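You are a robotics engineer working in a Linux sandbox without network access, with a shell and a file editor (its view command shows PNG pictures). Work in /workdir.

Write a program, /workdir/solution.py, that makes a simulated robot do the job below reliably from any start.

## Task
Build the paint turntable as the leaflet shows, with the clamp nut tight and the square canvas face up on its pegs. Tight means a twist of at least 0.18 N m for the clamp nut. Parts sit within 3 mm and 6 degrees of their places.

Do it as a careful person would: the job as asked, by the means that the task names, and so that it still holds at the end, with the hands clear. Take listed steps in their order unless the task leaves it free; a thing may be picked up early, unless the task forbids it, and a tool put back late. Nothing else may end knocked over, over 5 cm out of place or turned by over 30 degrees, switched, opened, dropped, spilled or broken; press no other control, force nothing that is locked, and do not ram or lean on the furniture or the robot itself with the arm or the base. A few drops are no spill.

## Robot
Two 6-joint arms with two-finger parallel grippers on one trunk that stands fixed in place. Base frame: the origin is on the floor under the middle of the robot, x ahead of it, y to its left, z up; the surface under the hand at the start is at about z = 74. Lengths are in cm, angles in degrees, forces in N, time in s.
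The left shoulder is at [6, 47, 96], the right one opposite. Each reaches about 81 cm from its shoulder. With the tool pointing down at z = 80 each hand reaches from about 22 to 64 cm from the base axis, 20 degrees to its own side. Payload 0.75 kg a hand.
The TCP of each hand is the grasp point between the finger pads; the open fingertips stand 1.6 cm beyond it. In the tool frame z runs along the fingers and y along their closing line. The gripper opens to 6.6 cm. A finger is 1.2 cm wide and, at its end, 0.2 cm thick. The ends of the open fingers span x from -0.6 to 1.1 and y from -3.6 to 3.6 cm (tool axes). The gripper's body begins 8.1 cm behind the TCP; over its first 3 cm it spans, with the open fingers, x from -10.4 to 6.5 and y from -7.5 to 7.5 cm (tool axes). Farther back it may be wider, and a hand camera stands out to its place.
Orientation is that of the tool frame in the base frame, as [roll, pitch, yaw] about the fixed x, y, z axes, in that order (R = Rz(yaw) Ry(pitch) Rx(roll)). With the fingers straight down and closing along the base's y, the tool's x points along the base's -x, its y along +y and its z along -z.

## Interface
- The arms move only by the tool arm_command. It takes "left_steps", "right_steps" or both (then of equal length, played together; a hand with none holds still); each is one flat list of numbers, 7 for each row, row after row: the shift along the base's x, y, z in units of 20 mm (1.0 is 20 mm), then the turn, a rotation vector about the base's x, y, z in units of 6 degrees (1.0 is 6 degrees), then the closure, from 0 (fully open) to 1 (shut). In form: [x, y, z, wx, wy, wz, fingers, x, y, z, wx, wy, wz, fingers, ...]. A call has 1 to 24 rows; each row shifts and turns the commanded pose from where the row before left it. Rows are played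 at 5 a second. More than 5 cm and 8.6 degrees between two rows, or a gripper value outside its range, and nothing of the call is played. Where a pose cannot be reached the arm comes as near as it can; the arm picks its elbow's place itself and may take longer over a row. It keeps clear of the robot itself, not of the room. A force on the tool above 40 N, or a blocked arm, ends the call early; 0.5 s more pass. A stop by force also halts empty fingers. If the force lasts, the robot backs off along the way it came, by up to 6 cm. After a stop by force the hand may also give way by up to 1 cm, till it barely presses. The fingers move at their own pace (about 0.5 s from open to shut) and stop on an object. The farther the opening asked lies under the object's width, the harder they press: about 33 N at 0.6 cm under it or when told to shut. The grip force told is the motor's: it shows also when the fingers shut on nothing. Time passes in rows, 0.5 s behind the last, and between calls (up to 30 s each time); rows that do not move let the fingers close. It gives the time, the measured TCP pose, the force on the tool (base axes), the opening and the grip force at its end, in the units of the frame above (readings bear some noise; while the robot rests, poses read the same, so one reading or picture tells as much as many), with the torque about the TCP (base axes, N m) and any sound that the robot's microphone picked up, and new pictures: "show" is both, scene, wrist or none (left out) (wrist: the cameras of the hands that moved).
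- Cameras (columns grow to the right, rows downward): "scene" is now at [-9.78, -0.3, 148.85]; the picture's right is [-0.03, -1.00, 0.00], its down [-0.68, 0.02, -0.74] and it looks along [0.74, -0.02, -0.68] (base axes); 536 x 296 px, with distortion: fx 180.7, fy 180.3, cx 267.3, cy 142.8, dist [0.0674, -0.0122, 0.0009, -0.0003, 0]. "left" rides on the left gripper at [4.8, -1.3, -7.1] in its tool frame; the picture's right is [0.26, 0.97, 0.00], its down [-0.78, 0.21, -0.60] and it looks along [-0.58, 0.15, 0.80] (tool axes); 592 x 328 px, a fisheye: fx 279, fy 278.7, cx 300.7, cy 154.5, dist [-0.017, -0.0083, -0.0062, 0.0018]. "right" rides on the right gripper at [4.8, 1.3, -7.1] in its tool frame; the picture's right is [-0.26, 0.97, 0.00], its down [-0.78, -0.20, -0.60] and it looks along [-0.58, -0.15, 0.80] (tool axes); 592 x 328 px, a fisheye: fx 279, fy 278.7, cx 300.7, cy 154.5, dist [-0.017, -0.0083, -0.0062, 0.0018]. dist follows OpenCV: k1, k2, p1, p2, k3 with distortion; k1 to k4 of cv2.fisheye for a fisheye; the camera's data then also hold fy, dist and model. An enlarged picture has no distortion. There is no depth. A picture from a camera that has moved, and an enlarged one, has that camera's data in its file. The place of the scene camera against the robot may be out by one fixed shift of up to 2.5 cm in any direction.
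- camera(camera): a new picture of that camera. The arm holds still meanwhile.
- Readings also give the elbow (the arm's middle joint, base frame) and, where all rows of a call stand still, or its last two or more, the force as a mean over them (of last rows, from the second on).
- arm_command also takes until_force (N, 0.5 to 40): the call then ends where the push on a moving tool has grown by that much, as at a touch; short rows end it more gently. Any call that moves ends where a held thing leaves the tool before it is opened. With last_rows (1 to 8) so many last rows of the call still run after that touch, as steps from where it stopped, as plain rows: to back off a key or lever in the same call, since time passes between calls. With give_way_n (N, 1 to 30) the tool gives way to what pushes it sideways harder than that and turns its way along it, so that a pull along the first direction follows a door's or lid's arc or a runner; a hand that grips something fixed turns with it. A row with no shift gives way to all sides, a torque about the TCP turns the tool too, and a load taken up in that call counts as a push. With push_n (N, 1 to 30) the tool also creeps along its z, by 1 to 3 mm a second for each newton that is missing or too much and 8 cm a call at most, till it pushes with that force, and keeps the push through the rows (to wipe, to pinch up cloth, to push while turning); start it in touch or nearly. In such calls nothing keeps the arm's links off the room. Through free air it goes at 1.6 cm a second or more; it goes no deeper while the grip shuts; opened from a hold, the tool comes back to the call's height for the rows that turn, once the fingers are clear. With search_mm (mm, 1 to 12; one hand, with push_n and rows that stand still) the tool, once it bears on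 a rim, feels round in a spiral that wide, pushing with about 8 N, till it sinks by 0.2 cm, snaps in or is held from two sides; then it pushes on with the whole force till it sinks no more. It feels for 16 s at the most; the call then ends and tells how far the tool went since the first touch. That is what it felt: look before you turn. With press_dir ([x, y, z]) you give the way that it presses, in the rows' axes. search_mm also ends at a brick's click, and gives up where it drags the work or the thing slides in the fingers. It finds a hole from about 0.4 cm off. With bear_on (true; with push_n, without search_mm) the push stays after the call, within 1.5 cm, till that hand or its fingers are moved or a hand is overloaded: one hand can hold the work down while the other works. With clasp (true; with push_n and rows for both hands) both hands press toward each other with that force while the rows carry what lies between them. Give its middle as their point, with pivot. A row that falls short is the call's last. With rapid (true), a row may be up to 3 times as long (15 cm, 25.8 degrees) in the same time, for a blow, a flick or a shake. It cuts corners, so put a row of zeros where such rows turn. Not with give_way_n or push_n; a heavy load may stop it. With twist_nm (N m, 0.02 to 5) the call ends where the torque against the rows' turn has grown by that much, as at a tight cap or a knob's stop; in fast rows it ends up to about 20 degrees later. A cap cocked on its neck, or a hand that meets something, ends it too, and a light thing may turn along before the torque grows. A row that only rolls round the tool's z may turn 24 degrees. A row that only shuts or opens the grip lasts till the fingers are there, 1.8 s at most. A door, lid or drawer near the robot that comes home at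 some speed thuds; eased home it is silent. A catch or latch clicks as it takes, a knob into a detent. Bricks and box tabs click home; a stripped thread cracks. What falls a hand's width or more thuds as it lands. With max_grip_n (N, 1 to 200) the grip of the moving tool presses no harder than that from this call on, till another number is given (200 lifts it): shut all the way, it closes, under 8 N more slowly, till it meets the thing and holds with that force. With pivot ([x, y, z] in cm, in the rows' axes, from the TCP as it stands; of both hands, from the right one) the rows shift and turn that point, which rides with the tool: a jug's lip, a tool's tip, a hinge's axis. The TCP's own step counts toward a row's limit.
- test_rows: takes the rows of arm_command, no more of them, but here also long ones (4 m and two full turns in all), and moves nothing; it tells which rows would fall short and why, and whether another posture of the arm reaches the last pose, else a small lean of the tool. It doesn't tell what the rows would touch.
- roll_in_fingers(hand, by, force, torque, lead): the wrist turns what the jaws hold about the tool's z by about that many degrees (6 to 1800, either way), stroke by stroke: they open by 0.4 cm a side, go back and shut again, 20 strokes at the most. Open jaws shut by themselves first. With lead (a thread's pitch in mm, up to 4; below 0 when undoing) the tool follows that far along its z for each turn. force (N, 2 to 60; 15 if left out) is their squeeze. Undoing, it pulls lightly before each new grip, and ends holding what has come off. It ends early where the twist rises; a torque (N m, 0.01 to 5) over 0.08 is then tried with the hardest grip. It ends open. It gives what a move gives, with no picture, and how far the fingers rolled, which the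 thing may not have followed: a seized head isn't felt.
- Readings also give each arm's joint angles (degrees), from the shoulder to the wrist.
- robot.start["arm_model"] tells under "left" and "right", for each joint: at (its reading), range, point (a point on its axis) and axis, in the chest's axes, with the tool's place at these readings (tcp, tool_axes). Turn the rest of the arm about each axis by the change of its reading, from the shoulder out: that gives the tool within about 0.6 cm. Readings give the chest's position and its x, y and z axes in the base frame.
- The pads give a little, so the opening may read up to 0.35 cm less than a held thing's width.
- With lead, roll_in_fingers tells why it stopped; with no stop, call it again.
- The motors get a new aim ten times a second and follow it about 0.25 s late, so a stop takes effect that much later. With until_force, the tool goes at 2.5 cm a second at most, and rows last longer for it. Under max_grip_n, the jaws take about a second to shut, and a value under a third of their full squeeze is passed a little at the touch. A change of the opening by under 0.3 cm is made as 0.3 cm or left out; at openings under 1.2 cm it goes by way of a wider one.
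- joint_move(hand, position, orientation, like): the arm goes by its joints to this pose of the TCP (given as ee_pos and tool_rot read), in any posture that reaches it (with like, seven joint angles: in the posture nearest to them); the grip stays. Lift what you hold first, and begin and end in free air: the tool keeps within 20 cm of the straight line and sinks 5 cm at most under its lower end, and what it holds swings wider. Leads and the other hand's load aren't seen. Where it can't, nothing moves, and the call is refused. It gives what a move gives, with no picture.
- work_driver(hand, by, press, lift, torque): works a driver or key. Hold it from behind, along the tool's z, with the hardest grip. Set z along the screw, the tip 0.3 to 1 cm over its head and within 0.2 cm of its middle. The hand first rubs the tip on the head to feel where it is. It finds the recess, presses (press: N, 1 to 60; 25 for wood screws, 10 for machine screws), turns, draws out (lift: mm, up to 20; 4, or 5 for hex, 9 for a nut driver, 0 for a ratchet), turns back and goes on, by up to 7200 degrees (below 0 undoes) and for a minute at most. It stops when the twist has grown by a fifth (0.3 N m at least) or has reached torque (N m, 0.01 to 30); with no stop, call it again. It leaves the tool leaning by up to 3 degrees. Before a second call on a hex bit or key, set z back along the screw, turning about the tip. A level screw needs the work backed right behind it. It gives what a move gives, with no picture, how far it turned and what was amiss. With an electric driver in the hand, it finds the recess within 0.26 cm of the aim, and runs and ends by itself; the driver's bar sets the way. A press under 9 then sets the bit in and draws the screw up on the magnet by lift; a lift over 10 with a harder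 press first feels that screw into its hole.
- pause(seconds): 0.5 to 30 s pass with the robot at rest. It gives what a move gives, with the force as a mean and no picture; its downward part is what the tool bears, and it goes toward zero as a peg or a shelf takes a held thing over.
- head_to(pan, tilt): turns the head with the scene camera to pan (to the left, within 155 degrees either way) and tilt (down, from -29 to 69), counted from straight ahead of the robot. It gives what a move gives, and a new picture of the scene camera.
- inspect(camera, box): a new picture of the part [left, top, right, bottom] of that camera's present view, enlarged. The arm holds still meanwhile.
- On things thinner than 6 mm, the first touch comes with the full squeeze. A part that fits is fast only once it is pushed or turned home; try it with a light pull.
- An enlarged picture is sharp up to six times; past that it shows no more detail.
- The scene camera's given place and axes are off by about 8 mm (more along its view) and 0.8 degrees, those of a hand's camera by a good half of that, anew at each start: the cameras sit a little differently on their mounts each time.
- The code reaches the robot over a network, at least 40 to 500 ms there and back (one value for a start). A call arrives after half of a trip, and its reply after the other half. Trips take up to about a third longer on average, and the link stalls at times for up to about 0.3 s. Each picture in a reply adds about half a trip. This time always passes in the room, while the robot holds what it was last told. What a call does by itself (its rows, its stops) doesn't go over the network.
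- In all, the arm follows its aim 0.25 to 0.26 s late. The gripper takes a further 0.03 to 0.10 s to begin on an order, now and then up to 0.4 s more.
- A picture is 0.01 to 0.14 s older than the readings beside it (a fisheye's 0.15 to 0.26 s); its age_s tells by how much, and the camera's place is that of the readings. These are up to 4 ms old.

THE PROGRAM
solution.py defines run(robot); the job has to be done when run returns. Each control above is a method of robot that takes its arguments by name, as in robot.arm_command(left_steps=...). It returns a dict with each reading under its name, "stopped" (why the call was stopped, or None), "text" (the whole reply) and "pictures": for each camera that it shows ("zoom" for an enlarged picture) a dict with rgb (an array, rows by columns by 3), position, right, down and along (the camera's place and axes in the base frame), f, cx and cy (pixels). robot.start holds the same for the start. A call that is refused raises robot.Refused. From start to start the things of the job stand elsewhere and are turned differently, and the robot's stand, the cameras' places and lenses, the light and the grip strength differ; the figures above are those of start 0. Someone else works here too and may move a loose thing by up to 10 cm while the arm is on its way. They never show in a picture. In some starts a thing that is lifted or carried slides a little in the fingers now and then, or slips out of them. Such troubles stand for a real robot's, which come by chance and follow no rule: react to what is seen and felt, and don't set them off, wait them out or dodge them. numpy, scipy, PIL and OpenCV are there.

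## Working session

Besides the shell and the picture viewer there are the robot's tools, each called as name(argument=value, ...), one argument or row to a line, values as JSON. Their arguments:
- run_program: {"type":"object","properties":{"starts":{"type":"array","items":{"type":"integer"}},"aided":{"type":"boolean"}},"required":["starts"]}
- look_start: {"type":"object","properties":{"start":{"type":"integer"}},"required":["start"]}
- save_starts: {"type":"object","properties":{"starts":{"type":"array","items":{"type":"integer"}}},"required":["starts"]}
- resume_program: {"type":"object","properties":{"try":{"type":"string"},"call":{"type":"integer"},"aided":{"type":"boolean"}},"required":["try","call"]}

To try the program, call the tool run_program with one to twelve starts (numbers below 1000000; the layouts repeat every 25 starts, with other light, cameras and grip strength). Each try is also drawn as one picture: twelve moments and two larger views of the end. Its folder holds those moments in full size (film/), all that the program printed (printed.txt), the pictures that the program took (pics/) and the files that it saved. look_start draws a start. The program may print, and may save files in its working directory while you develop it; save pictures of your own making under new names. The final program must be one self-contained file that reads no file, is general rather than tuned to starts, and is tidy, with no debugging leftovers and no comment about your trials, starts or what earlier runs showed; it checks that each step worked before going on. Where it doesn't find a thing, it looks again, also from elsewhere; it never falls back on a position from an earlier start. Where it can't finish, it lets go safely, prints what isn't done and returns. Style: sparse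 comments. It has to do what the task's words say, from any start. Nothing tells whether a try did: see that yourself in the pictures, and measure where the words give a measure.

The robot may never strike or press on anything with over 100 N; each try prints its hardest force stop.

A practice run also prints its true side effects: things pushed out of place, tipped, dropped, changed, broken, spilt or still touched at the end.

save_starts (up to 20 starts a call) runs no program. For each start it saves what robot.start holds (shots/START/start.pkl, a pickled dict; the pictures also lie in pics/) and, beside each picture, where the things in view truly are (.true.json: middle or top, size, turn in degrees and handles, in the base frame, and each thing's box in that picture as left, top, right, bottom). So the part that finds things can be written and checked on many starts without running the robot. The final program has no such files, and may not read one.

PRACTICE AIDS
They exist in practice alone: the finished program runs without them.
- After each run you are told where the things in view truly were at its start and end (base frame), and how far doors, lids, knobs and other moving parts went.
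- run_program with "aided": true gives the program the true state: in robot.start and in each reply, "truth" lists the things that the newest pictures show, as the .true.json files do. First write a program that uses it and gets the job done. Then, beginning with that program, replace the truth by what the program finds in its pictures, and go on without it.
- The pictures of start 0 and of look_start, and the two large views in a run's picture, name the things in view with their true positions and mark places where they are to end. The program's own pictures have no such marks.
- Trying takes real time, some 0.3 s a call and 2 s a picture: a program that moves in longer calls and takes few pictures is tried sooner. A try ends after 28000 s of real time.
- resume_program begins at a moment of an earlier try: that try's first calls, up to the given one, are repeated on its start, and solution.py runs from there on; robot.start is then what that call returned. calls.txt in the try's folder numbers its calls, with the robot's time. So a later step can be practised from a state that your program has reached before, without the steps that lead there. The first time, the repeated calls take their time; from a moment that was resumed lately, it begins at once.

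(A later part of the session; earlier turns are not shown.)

View /workdir/tmp/m.png

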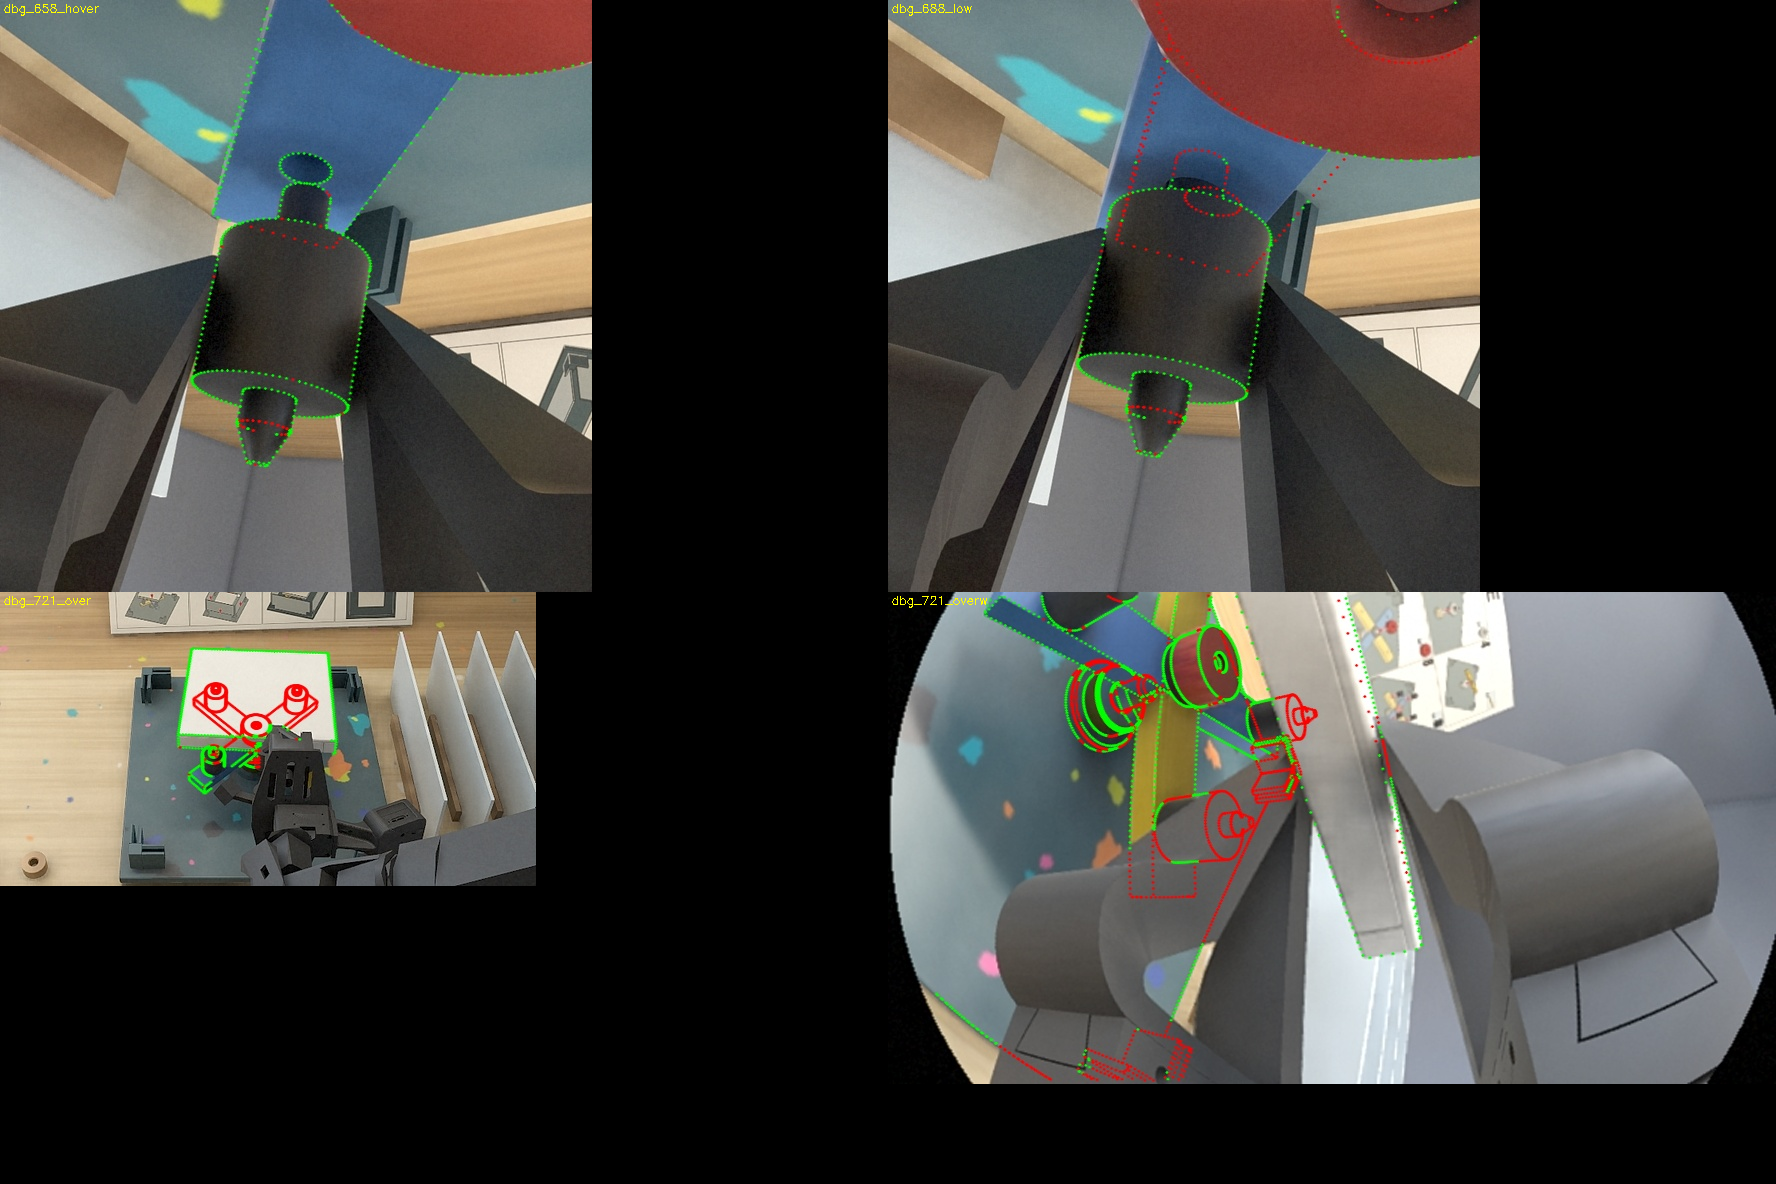

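```bash
cd /workdir && wc -l src/*.py dev.py head.py
```

```text
   108 src/a_geom.py
   169 src/b_solid.py
   187 src/c_models.py
   165 src/d_vision.py
   138 src/d_wfind.py
   189 src/e_arm.py
   100 src/f_hand.py
   211 src/g_bench.py
   244 src/h_handle.py
   211 src/i_build.py
   113 src/j_nut.py
    11 src/k_panels.py
   118 dev.py
    17 head.py
  1981 total
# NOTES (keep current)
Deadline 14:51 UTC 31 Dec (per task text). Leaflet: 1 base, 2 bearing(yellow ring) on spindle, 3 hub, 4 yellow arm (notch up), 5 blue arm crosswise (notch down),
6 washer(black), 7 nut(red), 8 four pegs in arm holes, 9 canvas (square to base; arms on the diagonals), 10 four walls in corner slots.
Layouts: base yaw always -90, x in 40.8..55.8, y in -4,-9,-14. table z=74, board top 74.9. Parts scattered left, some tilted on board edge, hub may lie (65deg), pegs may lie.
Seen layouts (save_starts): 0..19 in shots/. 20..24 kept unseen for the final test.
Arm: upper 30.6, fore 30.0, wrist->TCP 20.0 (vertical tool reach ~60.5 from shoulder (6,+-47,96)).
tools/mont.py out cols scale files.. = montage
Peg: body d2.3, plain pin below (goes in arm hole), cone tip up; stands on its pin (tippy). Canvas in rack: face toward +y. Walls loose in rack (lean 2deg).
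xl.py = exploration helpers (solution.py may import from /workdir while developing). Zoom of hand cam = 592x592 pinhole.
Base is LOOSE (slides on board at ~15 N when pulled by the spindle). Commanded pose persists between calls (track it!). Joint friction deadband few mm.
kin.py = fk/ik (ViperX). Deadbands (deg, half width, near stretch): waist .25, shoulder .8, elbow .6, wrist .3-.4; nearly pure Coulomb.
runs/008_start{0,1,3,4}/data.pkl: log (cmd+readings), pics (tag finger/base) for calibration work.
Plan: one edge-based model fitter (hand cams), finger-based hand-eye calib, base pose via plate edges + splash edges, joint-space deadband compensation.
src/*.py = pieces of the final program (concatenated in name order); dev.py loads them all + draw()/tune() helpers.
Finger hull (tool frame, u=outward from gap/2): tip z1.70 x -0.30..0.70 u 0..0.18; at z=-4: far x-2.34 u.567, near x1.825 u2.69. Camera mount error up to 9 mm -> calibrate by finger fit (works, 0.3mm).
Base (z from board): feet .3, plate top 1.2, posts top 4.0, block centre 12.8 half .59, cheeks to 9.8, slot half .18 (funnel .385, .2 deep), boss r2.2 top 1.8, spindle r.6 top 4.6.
Joints creep toward the command (tau~25 s) and the READINGS FOLLOW it (no hidden backlash; true-read const to 0.2mm). Picture is 0.22 s old: wait 0.5 s extra after a move. Fisheye centre -0.5 px.
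```

```bash
cd /workdir && cat src/a_geom.py src/b_solid.py src/c_models.py
```

```text
"""Builds the paint turntable. Lengths are in cm, angles in radians unless named otherwise."""
import collections
import copy
import itertools

import cv2
import numpy as np
from scipy.optimize import least_squares
from scipy.spatial import ConvexHull
from scipy.spatial.transform import Rotation

DEG = np.pi / 180
EX, EY, EZ = np.eye(3)
TABLE, BOARD = 74.0, 74.9


class Trouble(Exception):
    """A step did not work."""


# ---------------------------------------------------------------- rigid motions

def unit(v):
    v = np.asarray(v, float)
    return v / np.maximum(np.linalg.norm(v, axis=-1, keepdims=True), 1e-12)


def turn(vector):
    return cv2.Rodrigues(np.asarray(vector, float))[0]


def rotvec(R):
    return Rotation.from_matrix(R).as_rotvec()


def pose(p=(0, 0, 0), R=None):
    T = np.eye(4)
    T[:3, 3] = p
    if R is not None:
        T[:3, :3] = R
    return T


def inv(T):
    return pose(-T[:3, :3].T @ T[:3, 3], T[:3, :3].T)


def apply(T, points):
    return np.asarray(points, float) @ T[:3, :3].T + T[:3, 3]


def spin(angle):
    return pose(R=turn(EZ * angle))


def shifted(T, d):
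    return pose(T[:3, 3] + d, T[:3, :3])


def nudged(T, x):
    return pose(T[:3, 3] + x[:3], turn(x[3:]) @ T[:3, :3])


def offset(T, origin):
    """The shift and turn that lead from origin to T."""
    return np.r_[T[:3, 3] - origin[:3, 3], rotvec(T[:3, :3] @ origin[:3, :3].T)]


def play(pivot, T, sigma):
    """The covariance of T when it may shift along and turn about the axes of the pose `pivot` by sigma."""
    R = pivot[:3, :3]
    A = np.block([[R, np.cross(R.T, T[:3, 3] - pivot[:3, 3]).T], [0 * R, R]])
    return A @ np.diag(np.square(sigma)) @ A.T


def swing(a, b):
    """The shortest turn that lays direction a on direction b."""
    axis = np.cross(a, b)
    if np.linalg.norm(axis) < 1e-9:
        axis = np.cross(a, EX if abs(a[0]) < 0.9 else EY)
    return turn(unit(axis) * angle_between(a, b))


def angle_between(a, b):
    return np.arccos(np.clip(unit(a) @ unit(b), -1, 1))


def heading(v):
    return np.arctan2(v[1], v[0])


def flat(angle):
    return np.array([np.cos(angle), np.sin(angle), 0.0])


def wrap(angle, period=2 * np.pi):
    return (angle + period / 2) % period - period / 2


def level(T, z):
    return pose([T[0, 3], T[1, 3], z], turn(EZ * heading(T[:3, 0])))


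def tool_axes(yaw, lean):
    """Fingers down, then leaning by `lean` toward the heading `yaw`; the closing line stays level."""
    return turn(EZ * yaw) @ turn(EY * (np.pi - lean))


# ---------------------------------------------------------------- solids and their outlines

def segment(a, b, step):
    a, b = np.asarray(a, float), np.asarray(b, float)
    n = max(2, int(np.linalg.norm(b - a) / step))
    return np.c_[a + np.outer((np.arange(n) + 0.5) / n, b - a), np.tile(unit(b - a), (n, 1))]


def circle(centre, radius, step):
    n = max(12, int(2 * np.pi * radius / step))
    c, s = np.cos(np.arange(n) * 2 * np.pi / n), np.sin(np.arange(n) * 2 * np.pi / n)
    return np.c_[centre + radius * np.c_[c, s, 0 * c], -s, c, 0 * c]


def loop(corners, step):
    return np.vstack([segment(a, b, step) for a, b in zip(corners, np.roll(corners, 1, 0))])


def moved(T, edges):
    return np.c_[apply(T, edges[:, :3]), edges[:, 3:] @ T[:3, :3].T]


def slab(start, way, lo, hi):
    way = np.where(np.abs(way) < 1e-9, 1e-9, way)
    a, b = (lo - start) / way, (hi - start) / way
    return np.minimum(a, b), np.maximum(a, b)


class Block:
    def __init__(self, a, b):
        self.lo, self.hi = np.minimum(a, b).astype(float), np.maximum(a, b).astype(float)
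        self.corners = np.array(list(itertools.product(*zip(self.lo, self.hi))))

    def edges(self, eye, step):
        return np.vstack([segment(self.corners[i], self.corners[i | k], step)
                          for i in range(8) for k in (1, 2, 4) if not i & k])

    def hides(self, points, eye):
        near, far = slab(points, eye - points, self.lo + 0.01, self.hi - 0.01)
        return np.maximum(near.max(1), 0) < np.minimum(far.min(1), 1)

    def distance(self, points):
        d = np.maximum(self.lo - points, points - self.hi)
        return np.linalg.norm(np.maximum(d, 0), axis=1) + np.minimum(d.max(1), 0)


class Round:
    """An upright cylinder or cone, which can be seen through where it has a bore."""

    def __init__(self, z0, z1, radius, top_radius=None, bore=0.0, chamfer=0.0):
        self.z, self.r, self.bore, self.chamfer = (z0, z1), (radius, top_radius or radius), bore, chamfer
        self.corners = np.vstack([circle(EZ * z, r, 0.5)[:, :3] for z, r in zip(self.z, self.r)])

    def edges(self, eye, step):
        out = [circle(EZ * z, r, step) for z, r in zip(self.z, self.r)]
        here = self.r[0] + (self.r[1] - self.r[0]) * (eye[2] - self.z[0]) / (self.z[1] - self.z[0])
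        if abs(here) < np.hypot(*eye[:2]):
            for side in (-1, 1):
                out_way = flat(heading(eye) + side * np.arccos(here / np.hypot(*eye[:2])))
                out.append(segment(*[out_way * r + EZ * z for z, r in zip(self.z, self.r)], step))
        return np.vstack(out)

    def hides(self, points, eye):
        way = eye - points
        a = np.maximum((way[:, :2] ** 2).sum(1), 1e-9)
        b = (way[:, :2] * points[:, :2]).sum(1)
        disc = b * b - a * ((points[:, :2] ** 2).sum(1) - (min(self.r) - 0.01) ** 2)
        root = np.sqrt(np.maximum(disc, 0))
        near, far = slab(points[:, 2], way[:, 2], self.z[0] + 0.01, self.z[1] - 0.01)
        near, far = np.maximum(np.maximum(near, (-b - root) / a), 0), np.minimum(np.minimum(far, (root - b) / a), 1)
        if not self.bore:
            return near < far
        widest = np.maximum(*[np.linalg.norm(points[:, :2] + way[:, :2] * t[:, None], axis=1) for t in (near, far)])
        return (near < far) & (widest > self.bore + self.chamfer)

    def distance(self, points):
        d = np.c_[np.hypot(points[:, 0], points[:, 1]) - max(self.r),
                  np.maximum(self.z[0] - points[:, 2], points[:, 2] - self.z[1])]
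        return np.linalg.norm(np.maximum(d, 0), axis=1) + np.minimum(d.max(1), 0)


class Hull:
    """A convex body; with `sharp` its creases count as outline, else only its silhouette."""

    def __init__(self, corners, sharp=False):
        self.corners, self.sharp = np.asarray(corners, float), sharp
        self.hull = ConvexHull(self.corners)

    def edges(self, eye, step):
        planes, beside = self.hull.equations, self.hull.neighbors
        facing = planes @ np.r_[eye, 1] > 0
        crease = (planes[:, None, :3] * planes[beside, :3]).sum(2) < 0.99
        drawn = ~facing[beside] | (self.sharp & crease & (beside > np.arange(len(planes))[:, None]))
        return np.vstack([segment(*self.corners[np.delete(self.hull.simplices[i], k)], step)
                          for i, k in np.argwhere(drawn & facing[:, None])] + [np.zeros((0, 6))])

    def hides(self, points, eye):
        planes = self.hull.equations
        out, rate = points @ planes[:, :3].T + planes[:, 3] + 0.01, (eye - points) @ planes[:, :3].T
        at = -out / np.where(np.abs(rate) < 1e-9, 1e-9, rate)
        return np.where(rate < 0, at, 0).max(1).clip(0) < np.where(rate >= 0, at, 1).min(1).clip(None, 1)

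    def distance(self, points):
        return (points @ self.hull.equations[:, :3].T + self.hull.equations[:, 3]).max(1)


class Solid:
    """Blocks and rounds that make one body, with further lines drawn on its faces."""

    def __init__(self, pieces, marks=(), step=0.15):
        self.pieces, self.marks, self.step = pieces, list(marks), step
        corners = np.vstack([p.corners for p in pieces])
        self.bounds = Block(corners.min(0), corners.max(0))

    def edges(self, eye):
        found = np.vstack([p.edges(eye, self.step) for p in self.pieces] + self.marks)
        return found[~self.hides(found[:, :3], eye)]

    def hides(self, points, eye):
        hidden = self.bounds.hides(points, eye)
        if len(self.pieces) > 1 or not isinstance(self.pieces[0], Block):
            hidden[hidden] = np.any([p.hides(points[hidden], eye) for p in self.pieces], axis=0)
        return hidden

    def distance(self, points):
        found = self.bounds.distance(points)
        near = found < 2
        if near.any():
            found[near] = np.min([p.distance(points[near]) for p in self.pieces], axis=0)
        return found

    def cloud(self, step):
        return np.vstack([p.corners for p in self.pieces] + [p.edges(EZ, step)[:, :3] for p in self.pieces])


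class Squashed:
    """A solid pressed together along its y."""

    def __init__(self, solid, share):
        self.solid, self.scale = solid, np.array([1, share, 1])

    def edges(self, eye):
        return self.solid.edges(eye / self.scale) * np.tile(self.scale, 2)


class Group:
    """Solids at given poses that are seen as one body."""

    def __init__(self, members):
        self.members = members

    def edges(self, eye):
        out = []
        for i, (solid, T) in enumerate(self.members):
            found = moved(T, solid.edges(apply(inv(T), eye)))
            out.append(found[~Group(self.members[:i] + self.members[i + 1:]).hides(found[:, :3], eye)])
        return np.vstack(out)

    def hides(self, points, eye):
        hidden = np.zeros(len(points), bool)
        for solid, T in self.members:
            back = inv(T)
            hidden |= solid.hides(apply(back, points), apply(back, eye))
        return hidden

    def distance(self, points):
        return np.min([solid.distance(apply(inv(T), points)) for solid, T in self.members], axis=0)


# ---------------------------------------------------------------- the kit's parts and the gripper

PLATE, POST, BOSS, HUB_SEAT, SPINDLE, SLOT = 1.2, 4.0, 1.8, 2.8, 4.6, 12.8


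def post_model():
    cheeks = [Hull([np.r_[(u, SLOT + side * v)[::way], z] for u in (9.8, 12.2)
                    for v, z in ((0.59, PLATE), (0.59, POST), (0.385, POST), (0.18, POST - 0.2), (0.18, PLATE))], True)
              for side in (-1, 1) for way in (-1, 1)]
    return Solid([Block((12.21, 12.21, PLATE), (13.39, 13.39, POST))] + cheeks, step=0.25)


def finger_corners(gap, side):
    blade = [(-0.306, 0, 1.7), (0.7, 0, 1.7), (-0.289, 0.181, 1.7), (0.683, 0.181, 1.7),
             (-2.342, 0.567, -4), (1.3, 0.567, -4), (1.825, 2.694, -4), (-1.5, 2.694, -4)]
    root = [(x, u, z) for x, z in ((1.5, -3.5), (2.1, -4.0), (2.2, -8), (-3.3, -8), (-2.3, -3.8)) for u in (0.5, 2.9)]
    return [(np.array(piece) + [0, gap / 2 - 0.01, 0]) * [1, side, 1] for piece in (blade, root)]


class Fingers(Solid):
    """Both fingers in the tool's frame; only the blades' clean edges count as outline."""

    def __init__(self, gap):
        super().__init__([Hull(finger_corners(gap, side)[0]) for side in (-1, 1)], step=0.07)

    def edges(self, eye):
        found = super().edges(eye)
        return found[(found[:, 2] > -1.8) | ((found[:, 0] < 0) & (found[:, 2] > -3.9))]


PLATE_MODEL = Solid([Block((-14.47, -14.47, 0.3), (14.47, 14.47, PLATE - 0.03))], step=0.25)
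SPINDLE_MODEL = Solid([Round(PLATE, 1.66, 2.2), Round(1.66, BOSS, 2.2, 2.06), Round(BOSS, 4.4, 0.6), Round(4.4, SPINDLE, 0.6, 0.46)], step=0.12)
POST_MODEL = post_model()
BASE = Group([(PLATE_MODEL, pose()), (SPINDLE_MODEL, pose())] + [(POST_MODEL, spin(k * np.pi / 2)) for k in range(4)])


FINE_STEP = 0.09
ARM_HALF, ARM_HEIGHT, PEG_HOLE, PIN, SHOULDER = 8.8, 1.2, 6.4, 1.05, 3.28
FLANGE, SQUARE, STUD = 2.5, 3.65, 5.3
WALL_HALF, WALL_HEIGHT, CANVAS_HALF, CANVAS_HEIGHT = 11.95, 11.0, 7.6, 1.66


def square(half, z):
    return loop([(half, half, z), (half, -half, z), (-half, -half, z), (-half, half, z)], FINE_STEP)


def ring_model(height, radius, bevel, bore, chamfer):
    rims = [circle(EZ * z, r, 0.05) for z, r in ((chamfer, bore), (height - chamfer, bore), (height, bore + chamfer))]
    body = Round(0, height - bevel, radius, radius, bore, chamfer)
    return Solid([body, Round(height - bevel, height, radius, radius - bevel, bore + chamfer)], rims, 0.07)


def arm_model(z0, z1):
    ends = [Block((side * 1.24, -1.2, 0), (side * ARM_HALF, 1.2, ARM_HEIGHT - 0.02)) for side in (-1, 1)]
    holes = [circle([x, 0, z], 0.416, FINE_STEP) for x in (-PEG_HOLE, PEG_HOLE) for z in (0, ARM_HEIGHT - 0.02)]
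    return Solid(ends + [Block((-1.24, -1.2, z0), (1.24, 1.2, z1))], holes + [square(0.63, z0), square(0.63, z1)], 0.2)


BEARING_MODEL = ring_model(1.0, 1.6, 0.07, 0.635, 0.105)
WASHER_MODEL = ring_model(0.49, 1.4, 0.05, 0.43, 0.06)
NUT_MODEL = Solid([Round(0, 1.28, 1.53, 1.53, 0.42, 0.01)], [circle(EZ * z, 0.42, 0.04) for z in (0, 1.28)], 0.07)
HUB_MODEL = Solid([Round(0, 1.95, 1.5), Round(1.95, FLANGE, 2.4), Round(SQUARE, 5.13, 0.375), Round(5.13, STUD, 0.375, 0.26)],
                  step=FINE_STEP)
SQUARE_MODEL = Solid([Hull([(x * half, y * half, z) for half, z in ((0.6, FLANGE), (0.6, 3.53), (0.49, SQUARE))
                            for x in (-1, 1) for y in (-1, 1)], True)], step=0.05)
PEG_MODEL = Solid([Round(0, PIN, 0.38), Round(PIN, SHOULDER, 1.16), Round(SHOULDER, 3.76, 0.4), Round(3.76, 4.3, 0.4, 0.15)],
                  step=FINE_STEP)
YELLOW_MODEL, BLUE_MODEL = arm_model(0, 0.575), arm_model(0.605, ARM_HEIGHT - 0.02)
WALL_MODEL = Solid([Block((-WALL_HALF, -0.15, 0), (WALL_HALF, 0.15, WALL_HEIGHT))], step=0.3)
CANVAS_MODEL = Solid([Block((-CANVAS_HALF, -CANVAS_HALF, 0), (CANVAS_HALF, CANVAS_HALF, CANVAS_HEIGHT))],
                     [square(5.2, 0)[::3]], 0.3)
BOARD_MODEL = Solid([Block((-17, -44, TABLE - BOARD), (17, 44, 0))], step=0.6)
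LEAFLET_MODEL = Solid([Hull([(x, y, z) for x, z in ((0, 0), (14.4, 26.3), (14.4, 0)) for y in (-21.5, 21.5)])], step=0.7)
PLATFORM_MODEL = Solid([Block((-25, -61, 70), (17.8, 61, 83.4))])
TABLE_MODEL = Solid([Block((18, -150, 0), (150, 150, TABLE))])
SIDE_WALL_MODEL = Solid([Block((-150, -150, -50), (150, -59, 150))])
HOLDER_MODEL = Solid([Round(0, 1.2, 1.25)])
RACKED_WALLS = [pose([0, -17.9 - 4.5 * k, 0]) for k in range(4)]
RACKED_CANVAS = pose([0, -38.43, CANVAS_HALF], turn(-EX * np.pi / 2))
STATION = Group([(BASE, pose()), (BOARD_MODEL, pose()), (CANVAS_MODEL, RACKED_CANVAS)] + [(WALL_MODEL, T) for T in RACKED_WALLS])
COARSE_STATION = Group([(Solid(PLATE_MODEL.pieces, step=0.6), pose()), (BOARD_MODEL, pose()), (Solid(SPINDLE_MODEL.pieces, step=0.4), pose())]
                       + [(Solid([Block((9.8, 12.2, PLATE), (13.4, 13.4, POST)), Block((12.2, 9.8, PLATE), (13.4, 12.2, POST))], step=0.6),
                           spin(k * np.pi / 2)) for k in range(4)]
                       + [(Solid(WALL_MODEL.pieces, step=1.5), T) for T in RACKED_WALLS])


def ramp(value, zero, one):
    return np.clip((value - zero) / (one - zero), 0, 1)


# Colours go by log ratios: red to green, blue to green, and brightness to that of the wood.
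COLOURS = {
    "yellow": lambda r, b, light: ramp(b, -0.42, -0.6) * ramp(r, -0.03, 0.05) * ramp(r, 0.55, 0.4),
    "blue": lambda r, b, light: ramp(r, -0.1, -0.22) * ramp(b, 0.14, 0.26),
    "red": lambda r, b, light: ramp(r, 0.3, 0.48) * ramp(b, -0.36, -0.2) * ramp(b, 0.3, 0.15),
    "dark": lambda r, b, light: ramp(r - b + 0.25 * (light + 0.6).clip(-1, 0), 0.34, 0.18) * ramp(r, -0.16, -0.07) * ramp(light, -0.15, -0.45),
    "metal": lambda r, b, light: ramp(r - b, 0.27, 0.13) * ramp(r, -0.15, -0.07) * (0.5 + 0.5 * ramp(light, -0.7, -0.3)),
}


FINGERTIP = np.array([0.2, 0, 1.7])
PAD = np.array([(x, 0, z) for z in np.linspace(0.3, 1.7, 15) for x in np.linspace(0.36 * z - 0.91, 0.88 - 0.105 * z, 9)])


def grasp(lean, low, high, floor, along=0.0):
    """A tool pose in a part's frame: the pads bear between the heights low and high, the tips stay above floor."""
    R = tool_axes(0, lean * DEG)
    pad = PAD @ R.T
    z = max(floor - pad[:, 2].min(), (low + high) / 2 - pad[:, 2].mean())
    bearing = pad[np.abs(z + pad[:, 2] - (low + high) / 2) < (high - low) / 2]
    return pose([along - bearing[:, 0].mean(), 0, z], R)


class Kind:
    """A sort of part. Its origin is the middle of its underside as built in.

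    It looks the same after 1/`fold` of a turn (0: after any), lies still at the tilts `rests`,
    and is held across `width` by any of `grasps`.
    """

    def __init__(self, name, solid, width, grasps, colour=None, fold=0, rests=(0,), count=1):
        self.name, self.solid, self.width, self.grasps = name, solid, width, grasps
        self.colour, self.fold, self.count = colour, fold, count
        self.middle = (solid.bounds.lo + solid.bounds.hi) / 2
        self.radius = solid.bounds.hi[0]
        self.long = self.radius > 5
        self.lever = (3, 3, 3) if colour else (5, 5, self.radius)
        self.cloud = solid.cloud(0.8)
        self.turns = [spin(a) for a in np.linspace(0, 2 * np.pi, fold or 24, endpoint=False)]
        headings = np.arange(0, 180, 5) if self.long else np.arange(0, 360, 20)
        self.rests = [turn(EZ * a * DEG) @ turn(EX * tilt * DEG) for tilt in rests for a in (headings if tilt or self.long else [0])]

    def nearest(self, goal, T):
        """Of the poses that look like goal, the one closest to T."""
        if not self.fold:
            return pose(goal[:3, 3], swing(T[:3, 2], goal[:3, 2]) @ T[:3, :3])
        return min((goal @ S for S in self.turns), key=lambda G: np.linalg.norm(offset(G, T)[3:]))


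LEANS = range(-30, 51, 8)
ARM_GRASPS = [grasp(lean, 0, ARM_HEIGHT, 0.18, along) for lean in LEANS for along in (-4.5, -2.9, 2.9, 4.5)]
EDGE_GRASPS = [pose(CANVAS_HEIGHT / 2 * EZ, turn(EX * side * np.pi / 2)) @ grasp(lean, 5.6, 7.2, 0, along)
               for lean in range(-40, 41, 10) for along in (-2, 0, 2) for side in (-1, 1)]
BEARING = Kind("thrust bearing", BEARING_MODEL, 3.2, [grasp(lean, 0, 1.0, 0.18) for lean in LEANS], "yellow")
HUB = Kind("hub", HUB_MODEL, 4.8, [grasp(lean, 1.95, FLANGE, 0.5) for lean in range(-62, 71, 8)], "metal", rests=(0, 65.3, 127))
YELLOW = Kind("yellow arm", YELLOW_MODEL, 2.4, ARM_GRASPS, "yellow", 2)
BLUE = Kind("blue arm", BLUE_MODEL, 2.4, ARM_GRASPS, "blue", 2)
WASHER = Kind("washer", WASHER_MODEL, 2.8, [grasp(lean, 0, 0.5, 0.06) for lean in LEANS], "dark")
NUT = Kind("clamp nut", NUT_MODEL, 3.2, [grasp(lean, 0, 1.3, 0.25) for lean in LEANS], "red")
PEG = Kind("peg", PEG_MODEL, 2.32, [grasp(lean, 1.4, SHOULDER, 1.4) for lean in range(-46, 100, 8)], "dark", rests=(0, 90), count=4)
CANVAS = Kind("canvas", CANVAS_MODEL, CANVAS_HEIGHT, EDGE_GRASPS, fold=4)
WALL = Kind("wall", WALL_MODEL, 0.3, [grasp(lean, 8.6, 10.4, 0, along) for lean in range(-20, 61, 10)
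                                      for along in (-9, -6, -3, 0, 3, 6, 9)], fold=2, count=4)
LOOSE = (BEARING, HUB, YELLOW, BLUE, WASHER, NUT, PEG)


class Thing:
    def __init__(self, kind, T, score=1.0):
        self.kind, self.T, self.score = kind, T, score

    @property
    def middle(self):
        return apply(self.T, self.kind.middle)




class Seat:
    """Where a part belongs, on the turntable or on the base.

    So far above the seat the part may first touch (`entry`), has to be in line (`catch`), and may be let go (`safe`).
    It is lowered to each of the heights `stops` in turn.
    """

    def __init__(self, kind, T, entry, catch, safe, turning=True, stops=(0,)):
        self.kind, self.T, self.entry, self.catch, self.safe = kind, T, entry, catch, safe
        self.turning, self.stops = turning, stops


BEARING_SEAT = Seat(BEARING, pose(EZ * BOSS), 2.8, 2.8, 2.68, False)
HUB_PLACE = Seat(HUB, pose(EZ * HUB_SEAT), 1.8, 1.8, 1.0, False)
YELLOW_SEATS = [Seat(YELLOW, pose(EZ * FLANGE) @ spin(k * np.pi / 2), 2.8, 1.15, 0.7) for k in range(2)]
BLUE_SEAT = Seat(BLUE, pose(EZ * FLANGE) @ spin(np.pi / 2), 2.2, 0.58, 0.3)
WASHER_SEAT = Seat(WASHER, pose(EZ * (FLANGE + ARM_HEIGHT)), 1.6, 1.6, 1.1)
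NUT_SEAT = Seat(NUT, pose(EZ * (FLANGE + ARM_HEIGHT + 0.5)), 1.1, 1.1, 1.0)
PEG_SEATS = [Seat(PEG, spin(k * np.pi / 2) @ pose([PEG_HOLE, 0, FLANGE + ARM_HEIGHT - PIN]), PIN, PIN, 0.55, stops=(0.7, 0.2))
             for k in range(4)]
```

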